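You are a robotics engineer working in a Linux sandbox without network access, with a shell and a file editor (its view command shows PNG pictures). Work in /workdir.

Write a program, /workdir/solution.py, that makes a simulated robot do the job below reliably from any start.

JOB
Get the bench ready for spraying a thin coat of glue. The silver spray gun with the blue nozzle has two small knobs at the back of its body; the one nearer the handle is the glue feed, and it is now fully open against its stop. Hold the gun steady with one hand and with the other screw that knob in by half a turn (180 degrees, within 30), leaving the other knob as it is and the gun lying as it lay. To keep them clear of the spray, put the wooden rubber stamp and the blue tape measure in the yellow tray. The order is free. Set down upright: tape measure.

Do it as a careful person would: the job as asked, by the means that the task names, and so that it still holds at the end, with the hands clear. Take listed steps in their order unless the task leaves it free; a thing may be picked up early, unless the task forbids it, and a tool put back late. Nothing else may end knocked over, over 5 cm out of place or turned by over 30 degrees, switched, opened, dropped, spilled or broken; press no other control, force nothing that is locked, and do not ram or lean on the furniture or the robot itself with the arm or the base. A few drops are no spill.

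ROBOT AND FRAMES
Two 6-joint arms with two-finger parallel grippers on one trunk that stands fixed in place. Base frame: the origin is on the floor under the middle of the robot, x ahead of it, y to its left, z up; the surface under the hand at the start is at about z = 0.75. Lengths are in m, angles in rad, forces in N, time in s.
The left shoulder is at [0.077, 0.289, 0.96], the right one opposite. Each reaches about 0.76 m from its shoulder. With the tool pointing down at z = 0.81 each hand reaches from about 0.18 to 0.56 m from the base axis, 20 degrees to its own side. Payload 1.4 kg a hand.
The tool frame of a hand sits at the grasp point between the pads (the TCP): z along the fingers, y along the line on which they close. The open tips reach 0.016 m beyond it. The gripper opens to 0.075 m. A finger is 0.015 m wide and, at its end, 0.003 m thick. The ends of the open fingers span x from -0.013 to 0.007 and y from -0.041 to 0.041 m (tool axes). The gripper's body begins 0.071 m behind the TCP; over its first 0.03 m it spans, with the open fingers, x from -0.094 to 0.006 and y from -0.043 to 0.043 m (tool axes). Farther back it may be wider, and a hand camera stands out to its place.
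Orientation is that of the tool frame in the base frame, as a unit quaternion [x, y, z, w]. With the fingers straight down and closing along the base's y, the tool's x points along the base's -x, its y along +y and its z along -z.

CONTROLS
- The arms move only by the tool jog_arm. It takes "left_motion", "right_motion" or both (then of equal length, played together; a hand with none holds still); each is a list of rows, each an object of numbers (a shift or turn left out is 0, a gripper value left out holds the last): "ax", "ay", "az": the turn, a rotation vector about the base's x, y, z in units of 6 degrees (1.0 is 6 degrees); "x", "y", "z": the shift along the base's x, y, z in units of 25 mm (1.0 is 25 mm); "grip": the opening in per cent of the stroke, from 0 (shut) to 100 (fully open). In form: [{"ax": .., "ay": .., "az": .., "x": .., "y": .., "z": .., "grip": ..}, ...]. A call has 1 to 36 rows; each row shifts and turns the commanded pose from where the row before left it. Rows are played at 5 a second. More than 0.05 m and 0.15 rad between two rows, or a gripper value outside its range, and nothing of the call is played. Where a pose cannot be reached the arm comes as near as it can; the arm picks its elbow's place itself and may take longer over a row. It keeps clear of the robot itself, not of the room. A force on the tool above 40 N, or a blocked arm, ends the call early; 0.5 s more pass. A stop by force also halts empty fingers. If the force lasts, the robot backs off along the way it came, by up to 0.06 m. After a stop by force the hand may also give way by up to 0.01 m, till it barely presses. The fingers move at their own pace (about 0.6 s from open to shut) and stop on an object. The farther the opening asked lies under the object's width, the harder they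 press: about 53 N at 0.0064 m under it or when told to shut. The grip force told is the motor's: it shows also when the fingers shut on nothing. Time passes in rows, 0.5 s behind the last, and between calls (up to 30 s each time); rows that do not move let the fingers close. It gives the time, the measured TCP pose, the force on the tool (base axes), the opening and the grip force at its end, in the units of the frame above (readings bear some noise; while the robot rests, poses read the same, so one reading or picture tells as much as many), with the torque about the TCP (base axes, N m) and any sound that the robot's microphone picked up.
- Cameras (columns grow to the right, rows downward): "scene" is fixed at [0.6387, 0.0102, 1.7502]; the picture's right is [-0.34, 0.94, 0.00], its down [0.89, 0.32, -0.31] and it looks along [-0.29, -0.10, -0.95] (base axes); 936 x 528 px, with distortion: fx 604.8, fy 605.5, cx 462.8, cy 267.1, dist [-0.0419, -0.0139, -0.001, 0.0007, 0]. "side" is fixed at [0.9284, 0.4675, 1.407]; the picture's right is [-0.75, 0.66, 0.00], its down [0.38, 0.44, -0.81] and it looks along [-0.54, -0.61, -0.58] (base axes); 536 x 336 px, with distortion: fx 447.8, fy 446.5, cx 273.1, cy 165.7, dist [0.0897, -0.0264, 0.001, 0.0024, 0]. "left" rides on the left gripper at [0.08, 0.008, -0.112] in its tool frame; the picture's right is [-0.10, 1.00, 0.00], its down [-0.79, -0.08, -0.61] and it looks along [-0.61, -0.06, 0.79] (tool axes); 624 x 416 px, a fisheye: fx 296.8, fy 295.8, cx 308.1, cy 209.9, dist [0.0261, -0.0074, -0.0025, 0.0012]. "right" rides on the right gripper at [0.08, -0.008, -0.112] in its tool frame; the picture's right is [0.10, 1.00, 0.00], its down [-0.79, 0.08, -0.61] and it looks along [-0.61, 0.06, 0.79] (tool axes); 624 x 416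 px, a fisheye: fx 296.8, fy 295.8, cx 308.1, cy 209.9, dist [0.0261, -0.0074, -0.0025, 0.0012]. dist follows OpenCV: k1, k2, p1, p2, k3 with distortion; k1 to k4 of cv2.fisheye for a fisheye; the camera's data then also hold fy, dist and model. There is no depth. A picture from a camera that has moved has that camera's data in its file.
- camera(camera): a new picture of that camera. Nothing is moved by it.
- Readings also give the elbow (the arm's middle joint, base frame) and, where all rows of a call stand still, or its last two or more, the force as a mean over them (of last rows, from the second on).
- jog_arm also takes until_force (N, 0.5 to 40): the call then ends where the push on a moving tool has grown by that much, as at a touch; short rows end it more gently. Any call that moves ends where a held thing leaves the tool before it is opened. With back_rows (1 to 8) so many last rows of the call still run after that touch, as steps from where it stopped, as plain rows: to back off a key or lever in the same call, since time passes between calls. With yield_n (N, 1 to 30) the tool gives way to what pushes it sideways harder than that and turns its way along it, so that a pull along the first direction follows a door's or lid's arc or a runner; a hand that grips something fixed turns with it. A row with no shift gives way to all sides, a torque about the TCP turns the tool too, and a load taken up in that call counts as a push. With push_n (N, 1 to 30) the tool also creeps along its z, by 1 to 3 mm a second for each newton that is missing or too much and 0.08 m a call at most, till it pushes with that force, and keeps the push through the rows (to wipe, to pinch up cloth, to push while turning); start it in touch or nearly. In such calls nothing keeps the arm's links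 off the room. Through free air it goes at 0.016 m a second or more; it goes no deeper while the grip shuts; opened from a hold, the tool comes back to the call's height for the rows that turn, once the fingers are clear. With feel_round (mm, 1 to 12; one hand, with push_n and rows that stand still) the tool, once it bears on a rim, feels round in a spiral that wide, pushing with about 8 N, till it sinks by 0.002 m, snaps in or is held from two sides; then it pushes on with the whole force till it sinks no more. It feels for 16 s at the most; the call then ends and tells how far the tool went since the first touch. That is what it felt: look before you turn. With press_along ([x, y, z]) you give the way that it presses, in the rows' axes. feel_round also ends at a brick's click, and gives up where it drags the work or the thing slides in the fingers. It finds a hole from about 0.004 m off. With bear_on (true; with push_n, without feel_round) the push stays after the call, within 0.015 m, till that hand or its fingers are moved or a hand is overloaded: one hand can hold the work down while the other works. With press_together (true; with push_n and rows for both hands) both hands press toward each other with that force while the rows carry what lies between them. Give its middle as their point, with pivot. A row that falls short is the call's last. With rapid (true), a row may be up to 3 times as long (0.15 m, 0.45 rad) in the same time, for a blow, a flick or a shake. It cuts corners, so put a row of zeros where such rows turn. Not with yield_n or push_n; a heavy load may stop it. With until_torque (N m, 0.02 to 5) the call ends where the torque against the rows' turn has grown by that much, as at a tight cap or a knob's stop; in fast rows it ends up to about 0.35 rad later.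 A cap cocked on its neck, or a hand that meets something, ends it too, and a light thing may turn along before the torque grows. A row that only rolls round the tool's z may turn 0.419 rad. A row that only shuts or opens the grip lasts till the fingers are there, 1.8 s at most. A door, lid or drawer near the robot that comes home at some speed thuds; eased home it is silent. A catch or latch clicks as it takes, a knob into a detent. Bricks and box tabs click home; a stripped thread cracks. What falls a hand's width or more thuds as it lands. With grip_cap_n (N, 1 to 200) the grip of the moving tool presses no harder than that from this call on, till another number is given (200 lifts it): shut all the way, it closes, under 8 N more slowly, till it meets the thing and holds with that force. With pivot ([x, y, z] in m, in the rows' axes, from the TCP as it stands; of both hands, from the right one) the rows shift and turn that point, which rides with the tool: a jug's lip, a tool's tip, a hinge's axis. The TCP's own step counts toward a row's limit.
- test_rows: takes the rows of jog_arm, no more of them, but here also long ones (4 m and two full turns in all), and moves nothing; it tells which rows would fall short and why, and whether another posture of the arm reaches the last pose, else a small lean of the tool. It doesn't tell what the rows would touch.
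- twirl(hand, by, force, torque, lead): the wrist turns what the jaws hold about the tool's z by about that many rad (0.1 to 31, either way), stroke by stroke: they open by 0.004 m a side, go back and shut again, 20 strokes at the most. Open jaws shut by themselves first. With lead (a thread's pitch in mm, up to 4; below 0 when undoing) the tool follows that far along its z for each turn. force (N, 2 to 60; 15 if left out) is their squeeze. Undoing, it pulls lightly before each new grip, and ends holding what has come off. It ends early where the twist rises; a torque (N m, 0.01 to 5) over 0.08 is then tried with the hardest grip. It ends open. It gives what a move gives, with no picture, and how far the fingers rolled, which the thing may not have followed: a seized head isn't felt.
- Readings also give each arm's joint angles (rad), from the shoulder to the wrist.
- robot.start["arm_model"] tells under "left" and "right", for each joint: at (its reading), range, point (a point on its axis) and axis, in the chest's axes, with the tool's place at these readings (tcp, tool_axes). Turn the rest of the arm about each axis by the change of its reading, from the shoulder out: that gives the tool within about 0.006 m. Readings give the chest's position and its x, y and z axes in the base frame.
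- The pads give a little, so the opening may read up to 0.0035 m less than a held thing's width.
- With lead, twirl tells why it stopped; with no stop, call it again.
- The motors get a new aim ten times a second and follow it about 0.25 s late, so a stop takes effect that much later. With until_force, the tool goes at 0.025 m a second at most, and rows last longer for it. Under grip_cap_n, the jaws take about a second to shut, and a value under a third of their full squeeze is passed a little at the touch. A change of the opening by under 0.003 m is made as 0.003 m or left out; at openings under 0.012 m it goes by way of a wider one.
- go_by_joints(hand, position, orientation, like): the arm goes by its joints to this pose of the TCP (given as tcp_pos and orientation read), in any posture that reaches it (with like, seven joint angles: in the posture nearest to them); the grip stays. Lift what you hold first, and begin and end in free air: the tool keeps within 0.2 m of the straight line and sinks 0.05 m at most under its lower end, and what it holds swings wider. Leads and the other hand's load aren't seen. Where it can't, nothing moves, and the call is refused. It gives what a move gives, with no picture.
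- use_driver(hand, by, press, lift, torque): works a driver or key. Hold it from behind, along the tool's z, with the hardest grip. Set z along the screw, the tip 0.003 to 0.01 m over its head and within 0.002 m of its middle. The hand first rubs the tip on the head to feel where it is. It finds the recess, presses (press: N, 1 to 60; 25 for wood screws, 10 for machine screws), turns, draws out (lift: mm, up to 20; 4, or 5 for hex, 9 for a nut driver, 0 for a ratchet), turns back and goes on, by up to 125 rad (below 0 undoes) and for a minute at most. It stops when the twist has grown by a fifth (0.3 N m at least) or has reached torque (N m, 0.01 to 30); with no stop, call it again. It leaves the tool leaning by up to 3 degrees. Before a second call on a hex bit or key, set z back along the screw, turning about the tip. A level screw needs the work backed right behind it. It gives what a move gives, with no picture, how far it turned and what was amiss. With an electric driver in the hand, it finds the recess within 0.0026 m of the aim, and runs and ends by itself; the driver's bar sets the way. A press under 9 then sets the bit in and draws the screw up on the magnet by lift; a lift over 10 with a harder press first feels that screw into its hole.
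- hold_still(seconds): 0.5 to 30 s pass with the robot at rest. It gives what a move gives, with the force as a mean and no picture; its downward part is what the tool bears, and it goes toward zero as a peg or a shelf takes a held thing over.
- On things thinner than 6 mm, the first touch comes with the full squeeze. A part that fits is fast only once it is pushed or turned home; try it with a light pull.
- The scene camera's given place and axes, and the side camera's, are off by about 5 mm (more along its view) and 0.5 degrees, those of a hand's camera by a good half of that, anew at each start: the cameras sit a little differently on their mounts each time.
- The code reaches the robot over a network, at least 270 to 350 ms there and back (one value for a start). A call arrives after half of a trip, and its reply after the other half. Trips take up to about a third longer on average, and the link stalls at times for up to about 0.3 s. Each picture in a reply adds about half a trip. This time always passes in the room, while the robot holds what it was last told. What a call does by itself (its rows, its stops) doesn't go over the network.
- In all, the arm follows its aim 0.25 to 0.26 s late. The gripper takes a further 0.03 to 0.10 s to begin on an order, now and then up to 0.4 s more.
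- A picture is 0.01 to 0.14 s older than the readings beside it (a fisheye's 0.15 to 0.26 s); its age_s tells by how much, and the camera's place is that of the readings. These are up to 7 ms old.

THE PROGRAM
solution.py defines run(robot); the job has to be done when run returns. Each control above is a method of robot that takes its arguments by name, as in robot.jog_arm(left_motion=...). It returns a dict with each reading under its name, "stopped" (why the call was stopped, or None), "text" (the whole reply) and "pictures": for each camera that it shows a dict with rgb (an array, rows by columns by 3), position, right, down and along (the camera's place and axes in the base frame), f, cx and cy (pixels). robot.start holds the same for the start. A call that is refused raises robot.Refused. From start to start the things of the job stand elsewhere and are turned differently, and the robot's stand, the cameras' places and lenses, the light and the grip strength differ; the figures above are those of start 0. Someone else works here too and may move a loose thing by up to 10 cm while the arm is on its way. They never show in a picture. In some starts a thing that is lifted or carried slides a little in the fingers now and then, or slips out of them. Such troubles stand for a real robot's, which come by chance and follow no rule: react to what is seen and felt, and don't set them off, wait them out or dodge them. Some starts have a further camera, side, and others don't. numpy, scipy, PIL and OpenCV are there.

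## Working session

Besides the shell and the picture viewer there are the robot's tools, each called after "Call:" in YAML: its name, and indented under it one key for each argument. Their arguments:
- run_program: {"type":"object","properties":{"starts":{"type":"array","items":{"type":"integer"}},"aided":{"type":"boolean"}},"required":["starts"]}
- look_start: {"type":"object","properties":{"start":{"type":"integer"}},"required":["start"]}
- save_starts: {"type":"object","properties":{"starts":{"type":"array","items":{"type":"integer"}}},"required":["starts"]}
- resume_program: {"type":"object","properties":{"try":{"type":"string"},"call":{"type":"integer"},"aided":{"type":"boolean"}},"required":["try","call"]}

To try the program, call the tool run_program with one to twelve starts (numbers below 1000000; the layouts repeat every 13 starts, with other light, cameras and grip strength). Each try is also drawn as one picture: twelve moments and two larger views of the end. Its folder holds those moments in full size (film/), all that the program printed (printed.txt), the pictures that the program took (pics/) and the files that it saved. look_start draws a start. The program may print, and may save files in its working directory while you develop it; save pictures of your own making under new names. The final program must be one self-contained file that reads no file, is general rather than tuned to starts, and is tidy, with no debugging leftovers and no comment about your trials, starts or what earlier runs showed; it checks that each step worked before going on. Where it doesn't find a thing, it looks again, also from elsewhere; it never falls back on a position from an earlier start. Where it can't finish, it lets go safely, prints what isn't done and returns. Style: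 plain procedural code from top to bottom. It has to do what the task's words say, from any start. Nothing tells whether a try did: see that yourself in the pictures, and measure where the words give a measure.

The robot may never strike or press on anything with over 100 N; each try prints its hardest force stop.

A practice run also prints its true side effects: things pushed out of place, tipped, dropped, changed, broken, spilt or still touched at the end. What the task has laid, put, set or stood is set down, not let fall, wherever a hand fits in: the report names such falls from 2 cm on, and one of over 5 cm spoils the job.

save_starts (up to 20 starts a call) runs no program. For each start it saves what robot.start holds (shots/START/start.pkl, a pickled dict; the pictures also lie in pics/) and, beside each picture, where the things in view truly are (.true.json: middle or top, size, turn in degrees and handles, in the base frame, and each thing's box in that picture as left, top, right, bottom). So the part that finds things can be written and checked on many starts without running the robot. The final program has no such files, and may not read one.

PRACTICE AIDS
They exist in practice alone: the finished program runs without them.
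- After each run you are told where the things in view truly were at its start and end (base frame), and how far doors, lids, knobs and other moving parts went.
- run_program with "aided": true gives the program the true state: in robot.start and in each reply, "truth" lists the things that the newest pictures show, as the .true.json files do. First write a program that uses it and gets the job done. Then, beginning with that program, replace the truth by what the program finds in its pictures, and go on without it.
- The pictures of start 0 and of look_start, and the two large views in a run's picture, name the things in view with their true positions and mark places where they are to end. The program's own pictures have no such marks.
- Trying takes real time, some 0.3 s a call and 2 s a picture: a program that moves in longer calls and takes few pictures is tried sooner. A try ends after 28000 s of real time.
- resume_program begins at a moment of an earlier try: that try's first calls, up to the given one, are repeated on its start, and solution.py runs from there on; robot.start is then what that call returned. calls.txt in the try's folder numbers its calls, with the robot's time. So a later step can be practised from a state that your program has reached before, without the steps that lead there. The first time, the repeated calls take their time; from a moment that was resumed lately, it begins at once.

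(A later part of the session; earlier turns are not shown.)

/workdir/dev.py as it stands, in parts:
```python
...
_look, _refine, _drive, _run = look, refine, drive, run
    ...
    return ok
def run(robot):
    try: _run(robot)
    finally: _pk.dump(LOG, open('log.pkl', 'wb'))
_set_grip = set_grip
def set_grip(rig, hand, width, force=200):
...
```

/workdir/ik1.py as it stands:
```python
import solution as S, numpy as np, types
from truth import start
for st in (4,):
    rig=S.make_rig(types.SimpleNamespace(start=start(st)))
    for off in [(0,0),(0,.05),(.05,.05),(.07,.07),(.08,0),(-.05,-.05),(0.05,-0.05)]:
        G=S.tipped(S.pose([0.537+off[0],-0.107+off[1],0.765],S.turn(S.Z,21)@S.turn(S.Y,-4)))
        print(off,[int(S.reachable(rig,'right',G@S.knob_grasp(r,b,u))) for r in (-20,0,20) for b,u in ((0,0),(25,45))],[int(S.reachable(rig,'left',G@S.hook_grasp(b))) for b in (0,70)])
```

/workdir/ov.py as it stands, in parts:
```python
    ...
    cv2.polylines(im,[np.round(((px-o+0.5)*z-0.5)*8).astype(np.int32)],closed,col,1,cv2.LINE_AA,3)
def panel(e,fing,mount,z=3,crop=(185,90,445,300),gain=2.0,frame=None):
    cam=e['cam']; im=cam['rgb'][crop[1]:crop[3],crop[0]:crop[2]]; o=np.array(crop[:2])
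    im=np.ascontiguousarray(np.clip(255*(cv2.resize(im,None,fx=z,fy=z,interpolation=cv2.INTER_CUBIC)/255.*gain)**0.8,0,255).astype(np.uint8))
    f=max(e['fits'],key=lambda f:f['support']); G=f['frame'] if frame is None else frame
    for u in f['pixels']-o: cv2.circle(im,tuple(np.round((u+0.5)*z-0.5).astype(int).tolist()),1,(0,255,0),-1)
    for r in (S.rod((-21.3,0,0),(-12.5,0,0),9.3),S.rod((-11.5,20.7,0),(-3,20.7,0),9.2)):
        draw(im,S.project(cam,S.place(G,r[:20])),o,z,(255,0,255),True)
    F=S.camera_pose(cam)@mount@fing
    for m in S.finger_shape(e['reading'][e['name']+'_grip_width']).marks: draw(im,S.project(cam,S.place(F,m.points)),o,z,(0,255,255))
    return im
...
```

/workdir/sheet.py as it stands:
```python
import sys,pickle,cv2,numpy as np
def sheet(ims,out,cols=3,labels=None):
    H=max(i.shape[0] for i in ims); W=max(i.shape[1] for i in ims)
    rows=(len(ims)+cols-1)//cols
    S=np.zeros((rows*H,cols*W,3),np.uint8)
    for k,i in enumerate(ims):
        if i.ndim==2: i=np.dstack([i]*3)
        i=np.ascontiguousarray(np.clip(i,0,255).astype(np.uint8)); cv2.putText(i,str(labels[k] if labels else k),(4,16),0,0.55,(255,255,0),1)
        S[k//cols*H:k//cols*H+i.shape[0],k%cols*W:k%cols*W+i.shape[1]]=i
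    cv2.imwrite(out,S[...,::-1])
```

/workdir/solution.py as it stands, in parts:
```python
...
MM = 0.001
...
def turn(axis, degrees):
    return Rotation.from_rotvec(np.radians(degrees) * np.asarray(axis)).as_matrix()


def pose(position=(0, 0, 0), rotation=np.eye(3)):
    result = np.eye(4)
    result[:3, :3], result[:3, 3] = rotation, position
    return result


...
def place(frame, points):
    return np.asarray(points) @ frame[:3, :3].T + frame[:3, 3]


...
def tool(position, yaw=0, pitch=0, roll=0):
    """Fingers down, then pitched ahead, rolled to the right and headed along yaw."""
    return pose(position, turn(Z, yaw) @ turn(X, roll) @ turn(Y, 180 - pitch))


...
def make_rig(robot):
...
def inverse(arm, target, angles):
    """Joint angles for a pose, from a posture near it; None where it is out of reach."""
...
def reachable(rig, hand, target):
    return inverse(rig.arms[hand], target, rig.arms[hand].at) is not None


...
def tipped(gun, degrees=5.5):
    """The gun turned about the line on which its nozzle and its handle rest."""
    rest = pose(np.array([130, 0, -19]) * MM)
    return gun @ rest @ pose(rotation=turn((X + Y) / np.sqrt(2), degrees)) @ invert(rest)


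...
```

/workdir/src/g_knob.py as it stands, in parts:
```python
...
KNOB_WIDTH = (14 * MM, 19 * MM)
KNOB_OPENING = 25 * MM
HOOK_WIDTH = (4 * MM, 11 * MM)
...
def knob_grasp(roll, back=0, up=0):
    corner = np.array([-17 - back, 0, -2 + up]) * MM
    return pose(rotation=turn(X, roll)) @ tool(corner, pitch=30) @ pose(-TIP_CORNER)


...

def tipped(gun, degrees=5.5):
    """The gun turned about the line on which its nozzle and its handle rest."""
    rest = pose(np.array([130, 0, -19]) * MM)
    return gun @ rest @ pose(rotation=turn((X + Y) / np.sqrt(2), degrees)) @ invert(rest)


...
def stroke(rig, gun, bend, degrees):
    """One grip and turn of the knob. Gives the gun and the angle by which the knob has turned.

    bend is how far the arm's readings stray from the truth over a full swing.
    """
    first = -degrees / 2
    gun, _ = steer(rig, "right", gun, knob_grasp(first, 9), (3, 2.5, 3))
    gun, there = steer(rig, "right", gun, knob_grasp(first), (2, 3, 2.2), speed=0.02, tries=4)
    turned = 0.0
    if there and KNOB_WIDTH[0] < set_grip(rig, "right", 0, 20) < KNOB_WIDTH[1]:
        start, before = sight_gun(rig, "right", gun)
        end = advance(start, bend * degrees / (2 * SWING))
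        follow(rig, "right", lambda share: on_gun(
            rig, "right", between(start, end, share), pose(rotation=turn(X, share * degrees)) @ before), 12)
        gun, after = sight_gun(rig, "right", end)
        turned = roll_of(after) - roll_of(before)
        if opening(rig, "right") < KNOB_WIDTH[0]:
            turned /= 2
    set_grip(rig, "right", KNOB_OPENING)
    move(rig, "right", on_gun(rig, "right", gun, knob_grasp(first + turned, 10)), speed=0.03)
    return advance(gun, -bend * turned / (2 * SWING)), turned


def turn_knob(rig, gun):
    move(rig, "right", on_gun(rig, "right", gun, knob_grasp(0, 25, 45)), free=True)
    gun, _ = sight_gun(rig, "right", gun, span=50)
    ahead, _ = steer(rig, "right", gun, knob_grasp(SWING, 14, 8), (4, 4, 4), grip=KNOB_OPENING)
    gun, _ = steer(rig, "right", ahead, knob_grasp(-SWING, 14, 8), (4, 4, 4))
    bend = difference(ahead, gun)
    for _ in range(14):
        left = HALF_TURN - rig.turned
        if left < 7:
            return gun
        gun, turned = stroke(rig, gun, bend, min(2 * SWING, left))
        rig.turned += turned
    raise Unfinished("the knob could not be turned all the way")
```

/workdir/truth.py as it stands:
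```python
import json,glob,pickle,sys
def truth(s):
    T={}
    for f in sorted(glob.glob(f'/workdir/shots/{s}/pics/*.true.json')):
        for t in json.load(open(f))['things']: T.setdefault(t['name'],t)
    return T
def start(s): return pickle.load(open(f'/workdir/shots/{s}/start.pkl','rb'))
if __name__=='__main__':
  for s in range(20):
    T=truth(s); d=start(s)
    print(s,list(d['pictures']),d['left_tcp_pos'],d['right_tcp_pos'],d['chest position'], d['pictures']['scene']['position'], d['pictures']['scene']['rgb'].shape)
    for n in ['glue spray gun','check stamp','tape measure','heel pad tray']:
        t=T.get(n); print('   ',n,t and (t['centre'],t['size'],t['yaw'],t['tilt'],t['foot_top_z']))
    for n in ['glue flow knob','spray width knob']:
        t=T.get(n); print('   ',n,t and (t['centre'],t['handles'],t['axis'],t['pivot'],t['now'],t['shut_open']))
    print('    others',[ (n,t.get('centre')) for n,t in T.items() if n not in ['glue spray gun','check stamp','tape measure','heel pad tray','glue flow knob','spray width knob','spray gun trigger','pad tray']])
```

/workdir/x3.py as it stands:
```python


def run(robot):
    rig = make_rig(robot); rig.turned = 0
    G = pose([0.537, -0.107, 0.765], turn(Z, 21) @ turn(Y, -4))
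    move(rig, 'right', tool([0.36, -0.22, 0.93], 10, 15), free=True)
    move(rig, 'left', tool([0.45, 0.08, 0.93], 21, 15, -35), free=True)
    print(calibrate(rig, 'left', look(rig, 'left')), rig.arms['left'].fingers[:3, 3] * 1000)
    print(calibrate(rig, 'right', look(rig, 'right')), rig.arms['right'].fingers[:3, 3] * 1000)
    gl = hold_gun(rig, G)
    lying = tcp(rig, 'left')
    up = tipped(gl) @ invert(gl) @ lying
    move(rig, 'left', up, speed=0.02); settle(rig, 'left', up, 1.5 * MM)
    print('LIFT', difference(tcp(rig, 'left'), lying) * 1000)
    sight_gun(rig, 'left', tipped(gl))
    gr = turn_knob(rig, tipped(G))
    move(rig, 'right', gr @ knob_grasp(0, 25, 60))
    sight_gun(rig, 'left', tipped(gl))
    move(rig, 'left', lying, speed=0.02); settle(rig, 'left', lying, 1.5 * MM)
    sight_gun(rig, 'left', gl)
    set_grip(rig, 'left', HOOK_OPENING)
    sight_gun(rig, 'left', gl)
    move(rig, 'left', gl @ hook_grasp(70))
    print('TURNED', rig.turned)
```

View /workdir/v/a.png

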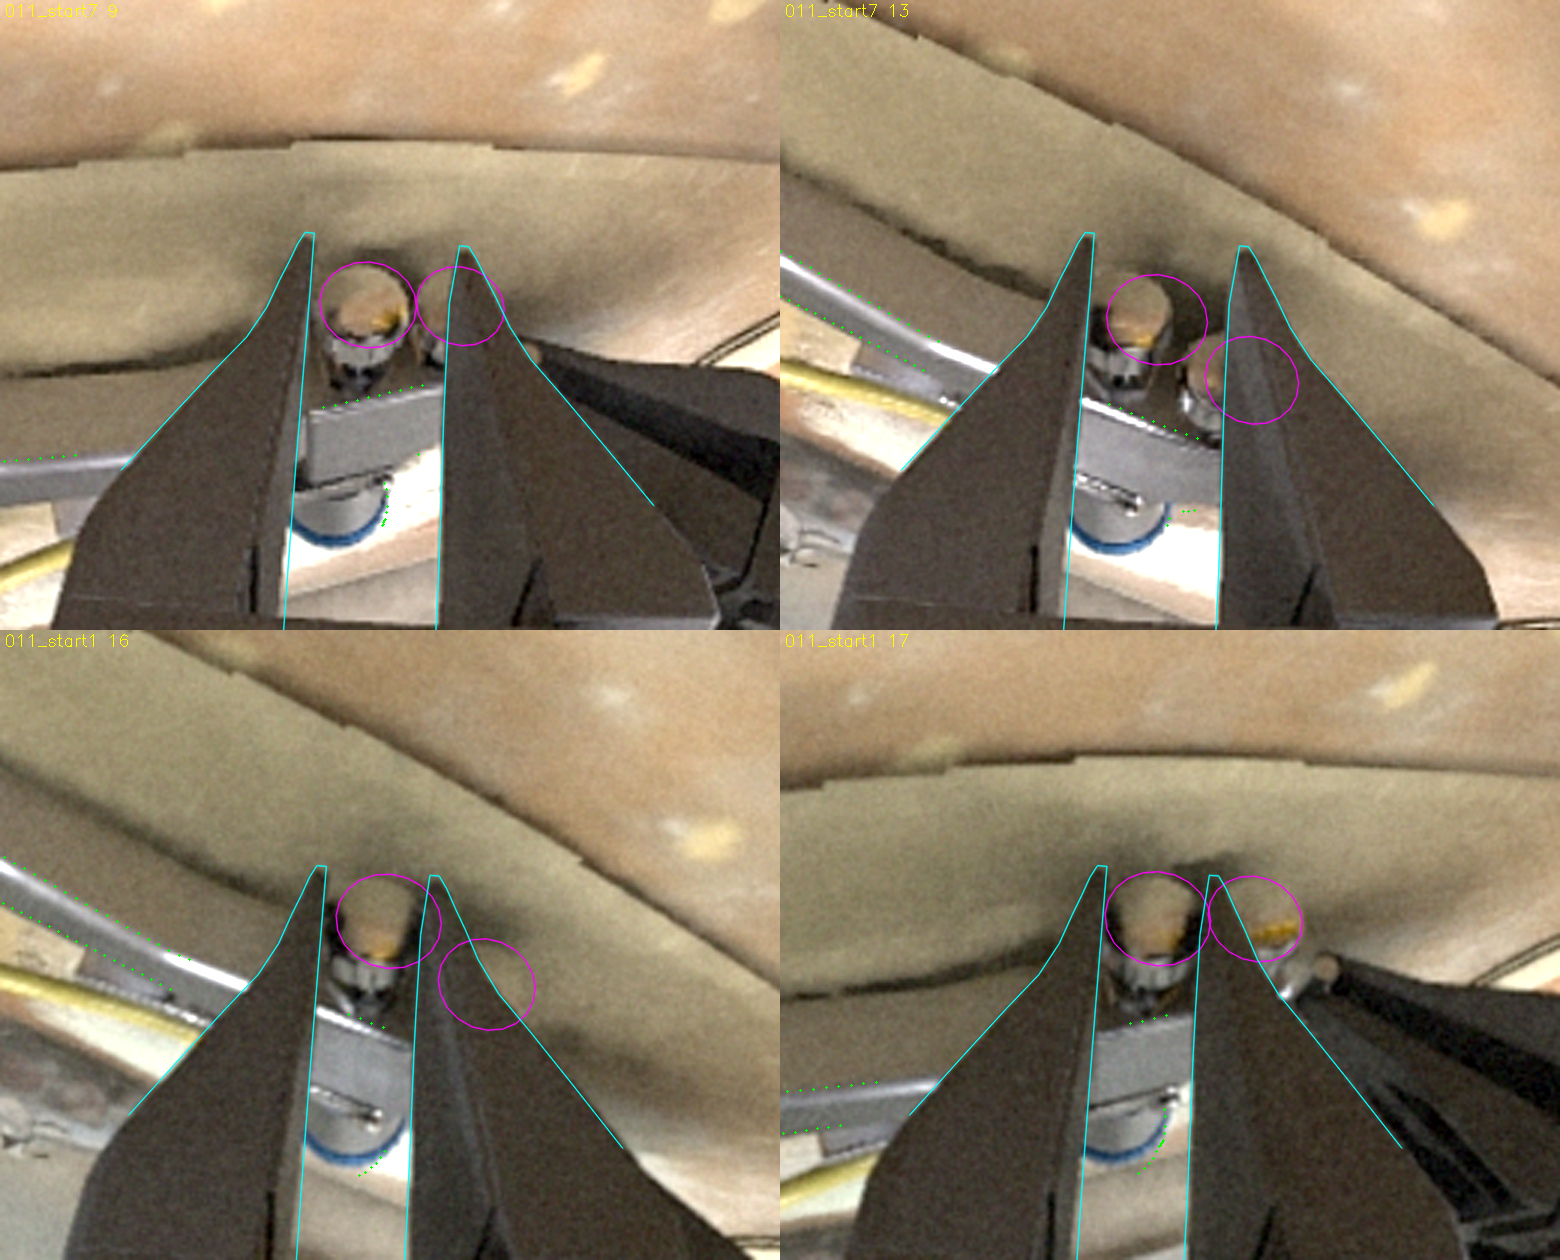

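```bash
cd /workdir && python3 - <<'EOF'
s=open('src/g_knob.py').read()
s=s.replace("KNOB_OPENING = 25 * MM","KNOB_OPENING = 40 * MM").replace("degrees=5.5","degrees=12").replace("-2 + up","-3 + up").replace("pitch=30","pitch=34")
s=s.replace("knob_grasp(first, 9), (3, 2.5, 3))","knob_grasp(first, 9), (3, 4, 4))").replace("(2, 3, 2.2), speed=0.02","(1.8, 3, 3), speed=0.02")
s=s.replace("range(14)","range(8)")
open('src/g_knob.py','w').write(s)
s=open('dev.py').read()
s=s.replace("    try: _run(robot)\n","    try: _run(robot)\n    except Unfinished as e: print('UNFINISHED', e)\n")
s=s.replace("def run(robot):\n","""import builtins as _bi
_OUT = open('out.txt', 'w')
def print(*a, **k): _bi.print(*a, file=_OUT, flush=True)
def run(robot):
""")
open('dev.py','w').write(s)
EOF
cat src/[a-z]_*.py x3.py dev.py > solution.py; python3 ik1.py; rm -f out.txt
```

```text
(0, 0) [1, 1, 1, 1, 1, 1] [1, 1]
(0, 0.05) [1, 1, 1, 1, 1, 1] [1, 1]
(0.05, 0.05) [1, 1, 1, 1, 1, 1] [0, 1]
(0.07, 0.07) [1, 1, 1, 1, 1, 1] [0, 1]
(0.08, 0) [1, 1, 1, 1, 1, 1] [0, 0]
(-0.05, -0.05) [1, 1, 1, 1, 1, 1] [1, 1]
(0.05, -0.05) [1, 1, 1, 1, 1, 1] [0, 0]
```

Call:
run_program:
  starts: [1,3,7]
  aided: true

```text
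start 1: the program ran to its end; ended at 232 s after 134 calls; force stops 0; side effects: glue gun is still touched; picture: runs/012_start1/film.png
truly, at the start (base frame, m): glue spray gun middle [0.618, -0.128, 0.771], turned 21.0 degrees; glue flow knob middle [0.527, -0.111, 0.765], turned to 360.0 degrees (shut 0.0, open 360.0); check stamp middle [0.304, -0.244, 0.789], turned -137.0 degrees; pad tray top [0.33, -0.047, 0.754], turned -101.0 degrees; tape measure middle [0.405, 0.149, 0.783], turned -94.0 degrees; heel pad tray middle [0.33, -0.047, 0.77], turned -101.0 degrees; spray width knob middle [0.527, -0.088, 0.765], turned to 180.0 degrees (shut 0.0, open 180.0); spray gun trigger middle [0.624, -0.126, 0.771], turned to -0.0 degrees (shut 0.0, open 16.0); medium foam insole middle [0.696, 0.176, 0.755], turned -179.0 degrees; medium foam insole middle [0.7, 0.179, 0.758], turned -180.0 degrees; crumpled film scrap middle [0.718, -0.259, 0.755]
truly, at the end (base frame, m): glue spray gun middle [0.62, -0.13, 0.771], turned 21.0 degrees; glue flow knob middle [0.53, -0.112, 0.778], turned to 252.7 degrees (shut 0.0, open 360.0); check stamp middle [0.304, -0.244, 0.789], turned -137.0 degrees; pad tray top [0.33, -0.047, 0.754], turned -101.0 degrees; tape measure middle [0.405, 0.149, 0.783], turned -94.0 degrees; spray width knob middle [0.529, -0.09, 0.78], turned to 180.0 degrees (shut 0.0, open 180.0); spray gun trigger middle [0.626, -0.128, 0.77], turned to -0.0 degrees (shut 0.0, open 16.0); heel pad tray middle [0.33, -0.047, 0.77], turned -101.0 degrees; medium foam insole middle [0.696, 0.176, 0.755], turned -179.0 degrees; medium foam insole middle [0.7, 0.179, 0.758], turned -180.0 degrees; crumpled film scrap middle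 [0.718, -0.259, 0.755]; rubber band middle [0.784, -0.178, 0.756], turned -75.0 degrees; rubber band middle [0.827, -0.181, 0.756], turned -75.0 degrees; blue crate lid middle [0.658, -0.495, 0.757], turned -90.0 degrees; medium foam insole middle [0.872, 0.268, 0.763], turned 173.0 degrees; woven sack of foam blanks middle [0.708, -0.491, 0.824], turned -89.0 degrees
truly, parts that move: glue flow knob turns from 0 (shut) to 360 (open) degrees: 360 at the start, 252.3 to 360 on the way, 252.7 at the end; spray width knob turns from 0 (shut) to 180 (open) degrees: 180 at the start, 180 to 180 on the way, 180 at the end; spray gun trigger turns from 0 (shut) to 16 (open) degrees: -0 at the start, -0 to -0 on the way, -0 at the end

start 3: the program ran to its end; ended at 173 s after 89 calls; force stops 0; side effects: none; picture: runs/012_start3/film.png
truly, at the start (base frame, m): glue spray gun middle [0.618, -0.128, 0.771], turned 21.0 degrees; glue flow knob middle [0.527, -0.111, 0.765], turned to 360.0 degrees (shut 0.0, open 360.0); check stamp middle [0.27, -0.102, 0.789], turned -1.0 degrees; pad tray top [0.314, 0.139, 0.754], turned -95.0 degrees; tape measure middle [0.457, 0.086, 0.783], turned -99.0 degrees; heel pad tray middle [0.314, 0.139, 0.77], turned -95.0 degrees; blue air hose middle [0.591, -0.649, 0.797]; blue crate lid middle [0.658, -0.495, 0.757], turned -90.0 degrees; spray width knob middle [0.527, -0.088, 0.765], turned to 180.0 degrees (shut 0.0, open 180.0); woven sack of foam blanks middle [0.708, -0.491, 0.824], turned -89.0 degrees; yellow glue hose middle [0.769, -0.456, 0.901]
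truly, at the end (base frame, m): glue spray gun middle [0.618, -0.128, 0.771], turned 21.0 degrees; glue flow knob middle [0.527, -0.11, 0.765], turned to 184.4 degrees (shut 0.0, open 360.0); check stamp middle [0.27, -0.102, 0.789], turned -1.0 degrees; pad tray top [0.314, 0.139, 0.754], turned -95.0 degrees; tape measure middle [0.457, 0.086, 0.783], turned -99.0 degrees; spray width knob middle [0.527, -0.088, 0.765], turned to 180.0 degrees (shut 0.0, open 180.0); spray gun trigger middle [0.624, -0.126, 0.771], turned to -0.0 degrees (shut 0.0, open 16.0); medium foam insole middle [0.696, 0.176, 0.755], turned -179.0 degrees; medium foam insole middle [0.7, 0.179, 0.758], turned -180.0 degrees; heel pad tray middle [0.314, 0.139, 0.77], turned -95.0 degrees; crumpled film scrap middle [0.718, -0.259, 0.755]; rubber band middle [0.784, -0.178, 0.756], turned -75.0 degrees; rubber band middle [0.827, -0.181, 0.756], turned -75.0 degrees; blue crate lid middle [0.658, -0.495, 0.757], turned -90.0 degrees; medium foam insole middle [0.872, 0.268, 0.763], turned 173.0 degrees; woven sack of foam blanks middle [0.708, -0.491, 0.824], turned -89.0 degrees
truly, parts that move: glue flow knob turns from 0 (shut) to 360 (open) degrees: 360 at the start, 184.4 to 360 on the way, 184.4 at the end; spray width knob turns from 0 (shut) to 180 (open) degrees: 180 at the start, 180 to 180 on the way, 180 at the end; spray gun trigger turns from 0 (shut) to 16 (open) degrees: -0 at the start, -0 to -0 on the way, -0 at the end

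start 7: the program ran to its end; ended at 184 s after 100 calls; force stops 0; side effects: none; picture: runs/012_start7/film.png
truly, at the start (base frame, m): glue spray gun middle [0.618, -0.128, 0.771], turned 21.0 degrees; glue flow knob middle [0.527, -0.111, 0.765], turned to 360.0 degrees (shut 0.0, open 360.0); check stamp middle [0.307, -0.232, 0.789], turned -124.0 degrees; pad tray top [0.314, -0.051, 0.754], turned -145.0 degrees; tape measure middle [0.469, 0.133, 0.783], turned 50.0 degrees; heel pad tray middle [0.314, -0.051, 0.77], turned -145.0 degrees; spray width knob middle [0.527, -0.088, 0.765], turned to 180.0 degrees (shut 0.0, open 180.0); spray gun trigger middle [0.624, -0.126, 0.771], turned to -0.0 degrees (shut 0.0, open 16.0); crumpled film scrap middle [0.718, -0.259, 0.755]; blue crate lid middle [0.658, -0.495, 0.757], turned -90.0 degrees; woven sack of foam blanks middle [0.708, -0.491, 0.824], turned -89.0 degrees
truly, at the end (base frame, m): glue spray gun middle [0.62, -0.128, 0.771], turned 20.0 degrees; glue flow knob middle [0.53, -0.109, 0.765], turned to 177.8 degrees (shut 0.0, open 360.0); check stamp middle [0.307, -0.232, 0.789], turned -124.0 degrees; pad tray top [0.314, -0.051, 0.754], turned -145.0 degrees; tape measure middle [0.469, 0.133, 0.783], turned 50.0 degrees; spray width knob middle [0.529, -0.087, 0.765], turned to 177.5 degrees (shut 0.0, open 180.0); spray gun trigger middle [0.626, -0.126, 0.771], turned to -0.0 degrees (shut 0.0, open 16.0); heel pad tray middle [0.314, -0.051, 0.77], turned -145.0 degrees; medium foam insole middle [0.696, 0.176, 0.755], turned -179.0 degrees; medium foam insole middle [0.7, 0.179, 0.758], turned -180.0 degrees; crumpled film scrap middle [0.718, -0.259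, 0.755]; rubber band middle [0.784, -0.178, 0.756], turned -75.0 degrees; rubber band middle [0.827, -0.181, 0.756], turned -75.0 degrees; blue crate lid middle [0.658, -0.495, 0.757], turned -90.0 degrees; medium foam insole middle [0.872, 0.268, 0.763], turned 173.0 degrees; woven sack of foam blanks middle [0.708, -0.491, 0.824], turned -89.0 degrees
truly, parts that move: glue flow knob turns from 0 (shut) to 360 (open) degrees: 360 at the start, 177.8 to 360 on the way, 177.8 at the end; spray width knob turns from 0 (shut) to 180 (open) degrees: 180 at the start, 177.5 to 180 on the way, 177.5 at the end; spray gun trigger turns from 0 (shut) to 16 (open) degrees: -0 at the start, -0 to -0 on the way, -0 at the end
```

```bash
cd /workdir && for s in 1 7; do echo == $s; tail -n +8 runs/012_start$s/out.txt | sed 's/\.0 / /g; s/  */ /g' | cut -c1-140; done
```

```text
== 1
 pic 7 l sup [0.54, 0.54] moved [ 0.3 0.7 -0.0] corner [ 47.5 40.1 -3.8] roll -50.3 w 19.9 TRUE 0 180 piv [537 -107 765.0]
 pic 8 l sup [0.55, 0.55] moved [ 2.7 -1 -0.7] corner [ 44 53.6 4.8] roll -49.4 w 19.9 TRUE 0 180 piv [537 -107 765.0]
 pic 9 l sup [0.59, 0.59] moved [ -0.2 -1.7 0.0] corner [ 47.7 52.6 6.8] roll -49.8 w 19.9 TRUE 0 180 piv [537 -107 765.0]
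 pic 10 l sup [0.55, 0.55] moved [ -2.9 0.8 0.7] corner [ 52 39.6 -2.8] roll -50.5 w 19.9 TRUE 0 180 piv [537 -107 765.0]
 pic 11 l sup [0.55, 0.55] moved [ 0.4 0.3 -0.3] corner [ 48.7 41.1 -3.3] roll -50.2 w 19.9 TRUE 0 180 piv [537 -107 765.0]
 grip left 7 mm 41 N 
 pic 12 l sup [0.59, 0.59] moved [ 1.5 -1.1 -0.4] corner [ 47.4 44.5 -3.3] roll -49.5 w 7 TRUE 0 180 piv [537 -108 765.0]
LIFT [ 4.3 -0.6 18.2 91.8 200.1 -11.3]
 pic 13 l sup [0.64, 0.63] moved [ -3.5 2.2 -3.2] corner [ 47.6 43.9 -3.4] roll -47.9 w 7 TRUE 0 180 piv [538 -108 780.0]
 pic 14 r sup [0.64] moved [ 3.8 3.6 -10.7] corner [-47.9 -5 48.7] roll 1.7 w 75 TRUE 0 180 piv [538 -108 780.0]
 pic 15 r sup [0.59, 0.59] moved [ 1.3 2.6 -0.2] corner [-32.4 -4.1 4.7] roll 17.3 w 40 TRUE 0 180 piv [538 -108 780.0]
 pic 16 r sup [0.57, 0.57] moved [ -0.7 -2.3 2.9] corner [-31 1.9 -0.9] roll -17.3 w 40 TRUE 0 180 piv [538 -108 780.0]
 pic 17 r sup [0.58, 0.58] moved [ 0 1 -0.2] corner [-30.1 -0.4 5.6] roll -17.7 w 40 TRUE 0 180 piv [538 -108 780.0]
 pic 18 r sup [0.55, 0.56] moved [ 0 0.4 0.8] corner [-26 -3.2 -5.4] roll -18 w 40 TRUE 0 180 piv [538 -108 780.0]
 pic 19 r sup [0.55, 0.55] moved [ -0.3 0.4 0.2] corner [-17.5 -2.4 -4.5] roll -17.6 w 40 TRUE 0 180 piv [538 -108 780.0]
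 grip right 16.3 mm 17 N 
 pic 20 r sup [0.54, 0.54] moved [ 0.1 1.2 -0.7] corner [-17.3 -5.1 -2.8] roll -17.9 w 16.3 TRUE 0 180 piv [538 -108 780.0]
 pic 21 r sup [0.62, 0.62] moved [ 0 -0.9 -0.1] corner [-16.8 -1.6 -3.3] roll 17.8 w 16.3 TRUE 35.9 180 piv [538 -108 779.0]
STROKE asked 36 turned 35.7 sum 35.7 bend [ 0.7 1.3 -2.6 6.8 21.6 9.9]
 pic 22 r sup [0.57, 0.57] moved [ -0.9 1.7 -0.1] corner [-25.4 -4.2 -3.4] roll -17.6 w 40.4 TRUE 35.9 180 piv [538 -108 779.0]
 pic 23 r sup [0.53, 0.53] moved [ 0.8 0.1 0.1] corner [-18.3 -3.3 -5.1] roll -18 w 40.4 TRUE 35.9 180 piv [538 -108 779.0]
 grip right 16.5 mm 17 N 
 pic 24 r sup [0.54, 0.53] moved [ 0.3 0.7 -0.8] corner [-18.5 -5.9 -3.4] roll -18.2 w 16.5 TRUE 35.5 180 piv [538 -107 779.0]
 pic 25 r sup [0.64, 0.64] moved [ 0.2 -1.3 -0.4] corner [-17.9 -1.7 -3.8] roll 18.1 w 16.5 TRUE 72 180 piv [538 -107 778.0]
STROKE asked 36 turned 36.3 sum 72 bend [ 0.7 1.3 -2.6 6.8 21.6 9.9]
 pic 26 r sup [0.54, 0.54] moved [ -0.1 0.8 0.0] corner [-26.4 -4.2 -5.2] roll -18.1 w 40.5 TRUE 72 180 piv [538 -107 778.0]
 pic 27 r sup [0.54, 0.54] moved [ 0.9 0.4 0.2] corner [-17.2 -2.8 -4.9] roll -17.9 w 40.5 TRUE 72 180 piv [538 -107 778.0]
 grip right 16.5 mm 18 N 
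 pic 28 r sup [0.57, 0.51] moved [ 0.5 0.7 -1.6] corner [-18.8 -5.6 -2.4] roll -17.8 w 16.5 TRUE 71.6 180 piv [538 -107 778.0]
 pic 29 r sup [0.74, 0.74] moved [ 2.4 -0.9 -0.6] corner [-21.2 -1.1 -1.6] roll 18.6 w 16.5 TRUE 107.7 180 piv [538 -107 778.0]
STROKE asked 36 turned 36.3 sum 108.4 bend [ 0.7 1.3 -2.6 6.8 21.6 9.9]
 pic 30 r sup [0.64, 0.64] moved [ 0 -0.1 0.6] corner [-26.9 -4.2 -5.8] roll -18.2 w 39.4 TRUE 107.7 180 piv [538 -107 778.0]
 pic 31 r sup [0.57, 0.57] moved [ 1.3 0.4 -0.6] corner [-19.2 -3.4 -4.7] roll -17.8 w 39.4 TRUE 107.7 180 piv [539 -107 778.0]
 pic 32 r sup [0.58, 0.57] moved [ -0.1 1.1 -0.1] corner [-19.2 -3.8 -4.6] roll -17.7 w 39.4 TRUE 107.7 180 piv [539 -107 778.0]
 pic 33 r sup [0.59, 0.58] moved [ 1.5 -0.2 -0.3] corner [-21.1 -3.1 -5.1] roll -18.1 w 39.4 TRUE 107.7 180 piv [539 -107 778.0]
 pic 34 r sup [0.58, 0.58] moved [ 0.7 -0.4 -0.1] corner [-21.5 -3.3 -5.2] roll -18.5 w 39.4 TRUE 107.7 180 piv [539 -107 778.0]
STROKE asked 36 turned 0 sum 108.4 bend [ 0.7 1.3 -2.6 6.8 21.6 9.9]
 pic 35 r sup [0.59, 0.58] moved [ 2.3 -0.4 -1.0] corner [-27.8 -1.7 -3.0] roll -17.9 w 39.4 TRUE 107.7 180 piv [539 -107 778.0]
 pic 36 r sup [0.61, 0.61] moved [ 0.2 -0.8 0.1] corner [-23.5 -2.5 -5.2] roll -18 w 39.4 TRUE 107.7 180 piv [539 -107 778.0]
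 pic 37 r sup [0.59, 0.58] moved [ -1.1 1.3 0.1] corner [-22.8 -3.8 -5.6] roll -18 w 39.4 TRUE 107.7 180 piv [539 -107 778.0]
 pic 38 r sup [0.59, 0.59] moved [ -1 1.2 0.2] corner [-22.4 -4.7 -5.6] roll -18.1 w 39.4 TRUE 107.7 180 piv [539 -107 777.0]
 pic 39 r sup [0.59, 0.6] moved [ 0.3 1.1 -0.0] corner [-23 -4.8 -5.3] roll -18.3 w 39.4 TRUE 107.7 180 piv [539 -107 777.0]
STROKE asked 36 turned 0 sum 108.4 bend [ 0.7 1.3 -2.6 6.8 21.6 9.9]
 pic 40 r sup [0.56, 0.56] moved [ 1.2 -0.8 -0.4] corner [-23.9 -0.9 -1.4] roll -18 w 39.4 TRUE 107.7 180 piv [539 -107 778.0]
 pic 41 r sup [0.53, 0.54] moved [ -1.6 0 0.6] corner [-15.4 -1.1 -5.3] roll -17.6 w 39.4 TRUE 107.7 180 piv [539 -108 777.0]
 grip right 37.2 mm 17 N 
STROKE asked 36 turned 0 sum 108.4 bend [ 0.7 1.3 -2.6 6.8 21.6 9.9]
 pic 42 r sup [0.53, 0.55] moved [ 3.2 -0.7 -0.9] corner [-27.4 -1 -2.1] roll -18.2 w 40.2 TRUE 107.6 180 piv [539 -108 777.0]
 pic 43 r sup [0.56, 0.56] moved [ -0.8 -0.4 0.3] corner [-23 -2.5 -5.9] roll -18.1 w 40.2 TRUE 107.6 180 piv [539 -108 777.0]
 pic 44 r sup [0.61, 0.62] moved [ -1.4 1.5 0.8] corner [-22.1 -3.6 -6.7] roll -18.2 w 40.2 TRUE 107.6 180 piv [539 -108 777.0]
 pic 45 r sup [0.59, 0.59] moved [ -0.8 1.2 0.1] corner [-18.4 -3.3 -4.6] roll -17.9 w 40.2 TRUE 107.6 180 piv [539 -108 777.0]
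 grip right 37 mm 18 N 
STROKE asked 36 turned 0 sum 108.4 bend [ 0.7 1.3 -2.6 6.8 21.6 9.9]
 pic 46 r sup [0.52, 0.52] moved [ 1.9 -1.1 -0.6] corner [-26.3 -2.7 -4.1] roll -18.2 w 40 TRUE 107.5 180 piv [539 -108 778.0]
 pic 47 r sup [0.56, 0.56] moved [ 0.1 0.1 0.1] corner [-17.4 -2.4 -5.6] roll -17.8 w 40 TRUE 107.5 180 piv [539 -108 778.0]
 pic 48 r sup [0.54, 0.55] moved [ -0.1 1.2 -0.1] corner [-16.8 -2.1 -4.6] roll -17.8 w 40 TRUE 107.5 180 piv [539 -108 778.0]
 grip right 37.6 mm 16 N 
STROKE asked 36 turned 0 sum 108.4 bend [ 0.7 1.3 -2.6 6.8 21.6 9.9]
UNFINISHED the knob could not be turned all the way
== 7
 pic 6 l sup [0.52, 0.52] moved [ 0.7 -2.1 1.5] corner [ 50.2 44 -3.0] roll -50.8 w 8.7 TRUE 0 180 piv [537 -109 767.0]
LIFT [ 2.7 -1.9 17.5 104.5 183.3 6.4]
 pic 7 l sup [0.53, 0.53] moved [ -2 1.8 -2.3] corner [ 50.3 44.2 -2.6] roll -48.7 w 8.7 TRUE 0 180 piv [538 -111 780.0]
 pic 8 r sup [0.65] moved [ 8.5 14.7 4.6] corner [-50.2 -11.4 40.6] roll -2.4 w 75 TRUE 0 180 piv [538 -111 780.0]
 pic 9 r sup [0.59, 0.59] moved [ -3.9 -3.8 3.2] corner [-25.9 0.6 -0.5] roll 18.3 w 39.9 TRUE 0 180 piv [538 -111 780.0]
 pic 10 r sup [0.63, 0.63] moved [ -0.6 0.9 0.3] corner [-31.1 -1.5 3.6] roll 18.6 w 39.9 TRUE 0 180 piv [538 -111 780.0]
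 pic 11 r sup [0.58, 0.57] moved [ 1.4 3 -5.8] corner [-34.4 -0.3 10.2] roll -18.3 w 39.9 TRUE 0 180 piv [538 -111 780.0]
 pic 12 r sup [0.57, 0.57] moved [ -1 1.2 0.5] corner [-30.7 -0.3 5.1] roll -17.5 w 39.9 TRUE 0 180 piv [538 -111 780.0]
 pic 13 r sup [0.53, 0.53] moved [ -1.1 1.4 -0.4] corner [-25.8 -1.8 -3.8] roll -17.7 w 39.9 TRUE 0 180 piv [538 -111 780.0]
 pic 14 r sup [0.53, 0.53] moved [ 0.2 0.7 -0.3] corner [-17.6 -0.6 -3.9] roll -17.8 w 39.9 TRUE 0 180 piv [538 -111 780.0]
 grip right 16.3 mm 19 N 
 pic 15 r sup [0.79, 0.81] moved [ -4.2 3.6 1.1] corner [-14.8 -9.8 -2.9] roll -17.8 w 16.3 TRUE 0.1 180 piv [538 -110 779.0]
 pic 16 r sup [0.83, 0.83] moved [ -0.9 -1 -1.4] corner [-13.7 -4.9 -3.1] roll 18.7 w 16.2 TRUE 36.7 180 piv [538 -109 778.0]
STROKE asked 36 turned 36.5 sum 36.5 bend [ -0.4 -4.3 5.3 -13.6 12.9 24.9]
 pic 17 r sup [0.66, 0.68] moved [ 1.5 -0.3 0.1] corner [-29.8 -0.4 -4.8] roll -17.7 w 40.1 TRUE 36.6 180 piv [538 -109 778.0]
 pic 18 r sup [0.65, 0.65] moved [ 1.5 0.9 -0.1] corner [-27 -0.3 -2.2] roll -17.8 w 40.1 TRUE 36.6 180 piv [538 -109 778.0]
 pic 19 r sup [0.61, 0.63] moved [ 4.2 -1.7 -1.8] corner [-22.5 2.6 -2.0] roll -17.7 w 40.1 TRUE 36.6 180 piv [538 -109 778.0]
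 pic 20 r sup [0.63, 0.63] moved [ 0.5 0 0.3] corner [-19.4 -0.8 -3.7] roll -17.8 w 40.1 TRUE 36.6 180 piv [538 -109 778.0]
 pic 21 r sup [0.63, 0.62] moved [ 0.6 0.4 -0.4] corner [-18 -0.6 -2.2] roll -17.5 w 40.1 TRUE 36.6 180 piv [538 -109 778.0]
 grip right 16.7 mm 17 N 
 pic 22 r sup [0.8, 0.8] moved [ 2.7 1.4 -1.9] corner [-20.5 -5 1.1] roll -17.7 w 16.7 TRUE 35.9 180 piv [538 -107 778.0]
 pic 23 r sup [0.79, 0.79] moved [ -2.2 -0.2 1.5] corner [-18.8 -2.8 -0.5] roll 18.8 w 16.3 TRUE 73.5 180 piv [538 -107 777.0]
STROKE asked 36 turned 36.5 sum 73 bend [ -0.4 -4.3 5.3 -13.6 12.9 24.9]
 pic 24 r sup [0.64, 0.64] moved [ 0 1.2 -0.4] corner [-27 -1.9 -2.3] roll -17.8 w 40.5 TRUE 73.5 180 piv [538 -107 777.0]
 pic 25 r sup [0.63, 0.63] moved [ 0.1 0 -0.4] corner [-17.5 -1.2 -3.5] roll -18 w 40.5 TRUE 73.5 180 piv [538 -107 777.0]
 grip right 16.7 mm 20 N 
 pic 26 r sup [0.76, 0.76] moved [ 2 1.5 -2.0] corner [-19.8 -5.7 -0.2] roll -18.2 w 16.7 TRUE 73.1 179.2 piv [538 -105 776.0]
 pic 27 r sup [0.81, 0.81] moved [ -1.4 -0.7 1.3] corner [-18.3 -2.7 -1.8] roll 17.7 w 16.5 TRUE 109.7 179.2 piv [539 -105 775.0]
STROKE asked 36 turned 35.9 sum 109 bend [ -0.4 -4.3 5.3 -13.6 12.9 24.9]
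 pic 28 r sup [0.64, 0.64] moved [ 0.3 0.6 0.0] corner [-27.3 -1.6 -3.1] roll -18.1 w 39.4 TRUE 109.7 179.2 piv [539 -106 776.0]
 pic 29 r sup [0.62, 0.61] moved [ 0.1 -0.2 -1.1] corner [-18.2 0.2 -2.4] roll -17.8 w 39.4 TRUE 109.7 179.2 piv [539 -106 776.0]
 grip right 16.7 mm 18 N 
 pic 30 r sup [0.79, 0.79] moved [ 2.4 1.8 -1.4] corner [-19.8 -5.6 0.9] roll -18.2 w 16.7 TRUE 109.3 178.9 piv [539 -104 775.0]
 pic 31 r sup [0.81, 0.82] moved [ -2 0.4 1.5] corner [-18.7 -3.3 -0.3] roll 18.6 w 16.3 TRUE 147.2 178.9 piv [539 -104 774.0]
STROKE asked 36 turned 36.8 sum 145.8 bend [ -0.4 -4.3 5.3 -13.6 12.9 24.9]
 pic 32 r sup [0.6, 0.6] moved [ 0.6 0 -0.4] corner [-27 0.3 -3.4] roll -17.1 w 40.5 TRUE 147.2 178.9 piv [539 -105 775.0]
 pic 33 r sup [0.58, 0.58] moved [ 0.6 -0.8 -0.3] corner [-18.7 0.6 -2.8] roll -17.2 w 40.5 TRUE 147.2 178.9 piv [539 -105 775.0]
 grip right 16.8 mm 20 N 
 pic 34 r sup [0.72, 0.72] moved [ 1.6 1.4 -1.5] corner [-21.3 -6.8 0.6] roll -17.9 w 16.8 TRUE 147.1 177.5 piv [539 -103 774.0]
 pic 35 r sup [0.79, 0.79] moved [ -0.4 0.1 1.1] corner [-20.7 -3.3 -0.2] roll 16.8 w 16.5 TRUE 182.2 177.5 piv [539 -104 773.0]
STROKE asked 34.2 turned 34.7 sum 180.5 bend [ -0.4 -4.3 5.3 -13.6 12.9 24.9]
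 pic 37 l sup [0.57] moved [ -0.9 6.1 -8.1] corner [ 48.5 45.5 -2.1] roll -44.8 w 7.7 TRUE 182.2 177.5 piv [539 -105 774.0]
 pic 38 l sup [0.54, 0.54] moved [ -0.8 4.7 0.0] corner [ 48.8 43.7 -2.9] roll -50.1 w 6.8 TRUE 182.2 177.5 piv [539 -106 765.0]
 pic 39 l sup [0.52, 0.52] moved [ -1.4 5.3 0.2] corner [ 49.5 42.6 -3.2] roll -50.2 w 19.7 TRUE 182.2 177.5 piv [539 -106 765.0]
TURNED 180.51206111689706
```

```bash
cd /workdir && sed -i 's/def panel(e,fing,mount,z=3,crop=(185,90,445,300),gain=2.0/def panel(e,fing,mount,z=2,crop=(100,60,430,310),gain=1.6/' ov.py && python3 ov.py "[('012_start1',[14,19,20,34,41]),('012_start7',[14])]" 3
```

```text
(no output)
```

View /workdir/v/a.png

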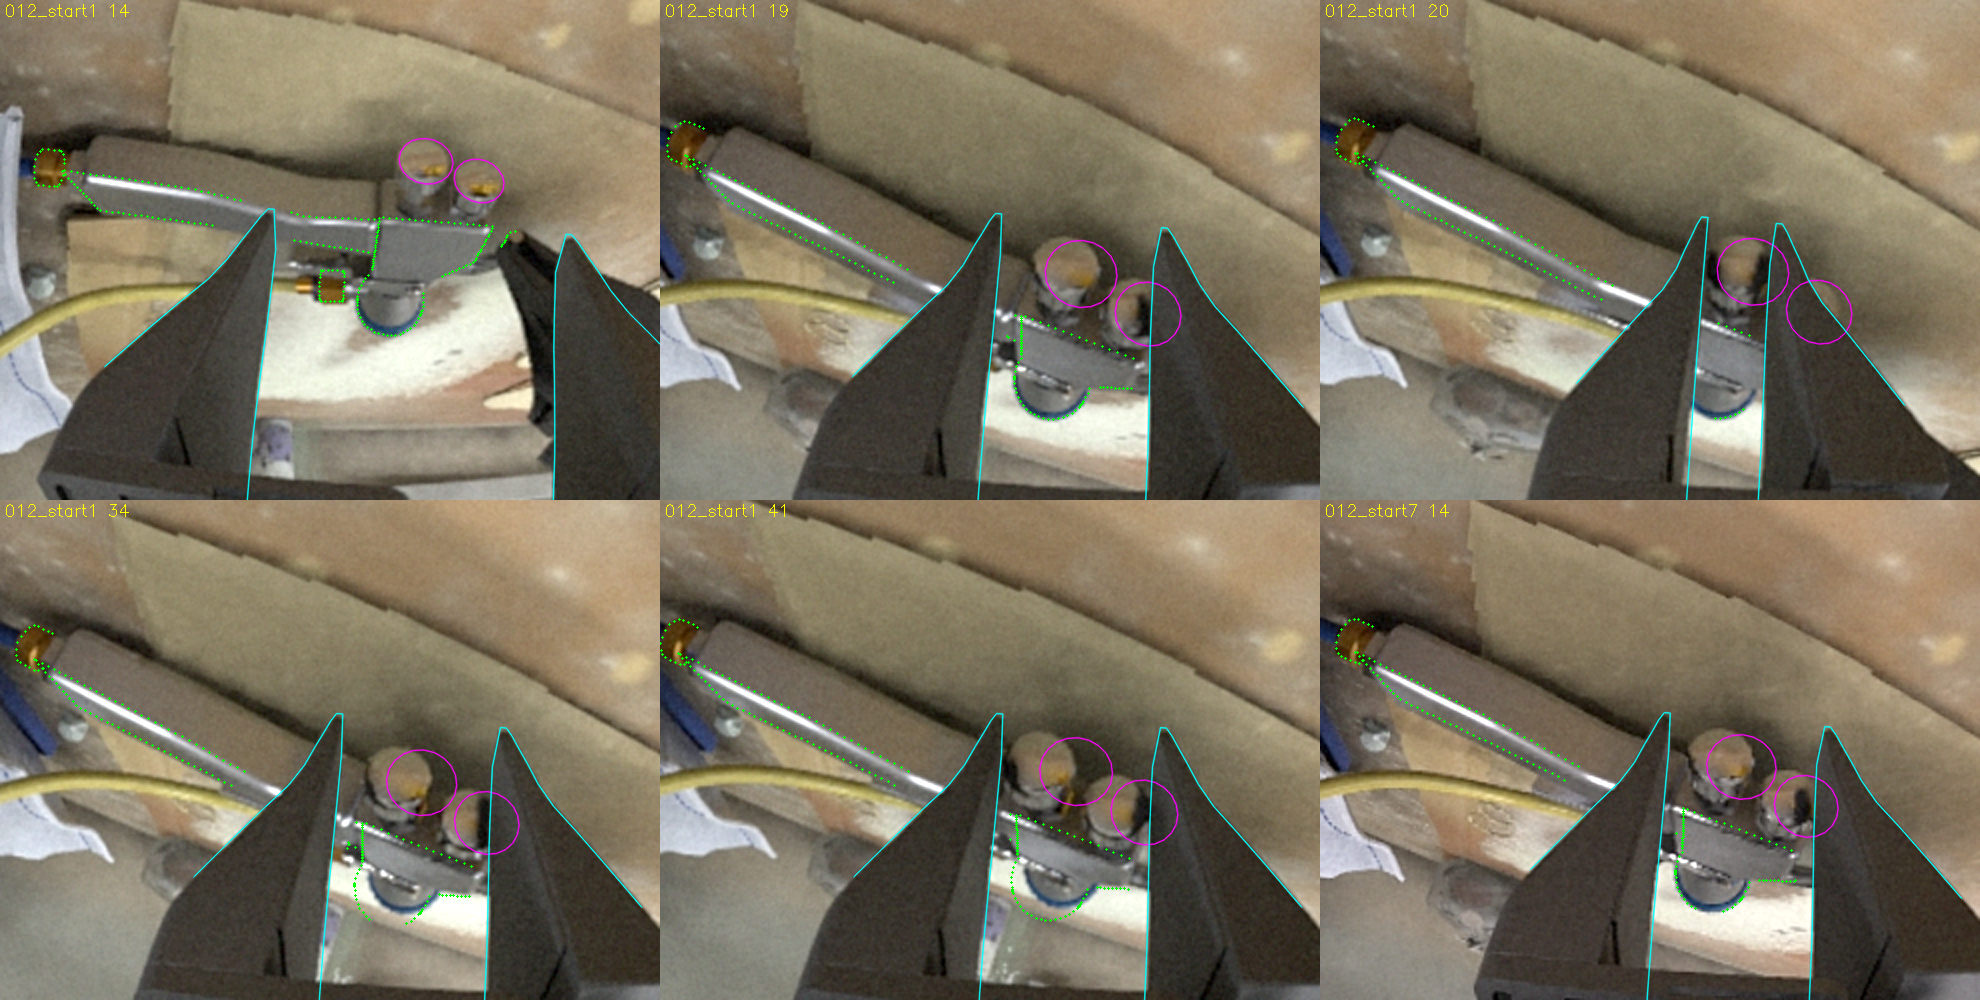

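```bash
cd /workdir && cat > ik1.py <<'EOF'
import solution as S, numpy as np, types
from truth import start
np.set_printoptions(precision=2,suppress=True,linewidth=200)
rig=S.make_rig(types.SimpleNamespace(start=start(4)))
MM=0.001
print(rig.arms['right'].limits.T)
def kg(roll,p,back=0,up=0): return S.pose(rotation=S.turn(S.X,roll))@S.tool(np.array([-17-back,0,-3+up])*MM,pitch=p)@S.pose(-S.TIP_CORNER)
def hg(p,r,back=0): return S.tool(np.array([45,47,1])*MM,pitch=p,roll=r)@S.pose(np.array([3,0,-10.5-back])*MM)
for off in [(0,0),(.05,.05),(.065,.05),(.08,.05),(0.05,-0.02),(-0.05,-0.05)]:
    G0=S.pose([0.537+off[0],-0.107+off[1],0.765],S.turn(S.Z,21)@S.turn(S.Y,-4)); G=S.tipped(G0,12)
    print(off,'right',{p:''.join(str(int(S.reachable(rig,'right',G@kg(r,p)))) for r in (-10,0,15,30,40)) for p in (20,24,28)},
      'left',{(p,r):''.join(str(int(S.reachable(rig,'left',g@hg(p,r)))) for g in (G0,G)) for p in (4,10,16) for r in (-50,-58)})
G=S.tipped(S.pose([0.537,-0.107,0.765],S.turn(S.Z,21)@S.turn(S.Y,-4)),12)
for r in (-10,10,30): print(S.inverse(rig.arms['right'],G@kg(r,25),rig.arms['right'].at), S.place(G@kg(r,25),[0.08,-0.008,-0.112]))
EOF
python3 ik1.py
```

```text
[[-2.58 -1.54  0.03 -1.54  0.03 -2.06]
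 [ 3.02  2.06  3.05  1.54  3.11  2.06]]
(0, 0) right {20: '11111', 24: '11111', 28: '11111'} left {(4, -50): '11', (4, -58): '11', (10, -50): '11', (10, -58): '11', (16, -50): '11', (16, -58): '11'}
(0.05, 0.05) right {20: '00000', 24: '11111', 28: '11111'} left {(4, -50): '10', (4, -58): '11', (10, -50): '11', (10, -58): '11', (16, -50): '11', (16, -58): '11'}
(0.065, 0.05) right {20: '00000', 24: '11110', 28: '11111'} left {(4, -50): '10', (4, -58): '11', (10, -50): '11', (10, -58): '11', (16, -50): '11', (16, -58): '11'}
(0.08, 0.05) right {20: '00000', 24: '00000', 28: '11111'} left {(4, -50): '10', (4, -58): '10', (10, -50): '10', (10, -58): '11', (16, -50): '11', (16, -58): '11'}
(0.05, -0.02) right {20: '11100', 24: '11111', 28: '11111'} left {(4, -50): '10', (4, -58): '10', (10, -50): '10', (10, -58): '11', (16, -50): '11', (16, -58): '11'}
(-0.05, -0.05) right {20: '11111', 24: '11111', 28: '11111'} left {(4, -50): '11', (4, -58): '11', (10, -50): '11', (10, -58): '11', (16, -50): '11', (16, -58): '11'}
[ 0.39  0.83  1.39  0.56  1.6  -0.  ] [ 0.41 -0.17  0.87]
[0.26 0.86 1.38 0.56 1.24 0.02] [ 0.42 -0.19  0.87]
[0.14 0.96 1.33 0.56 0.88 0.05] [ 0.43 -0.21  0.85]
```

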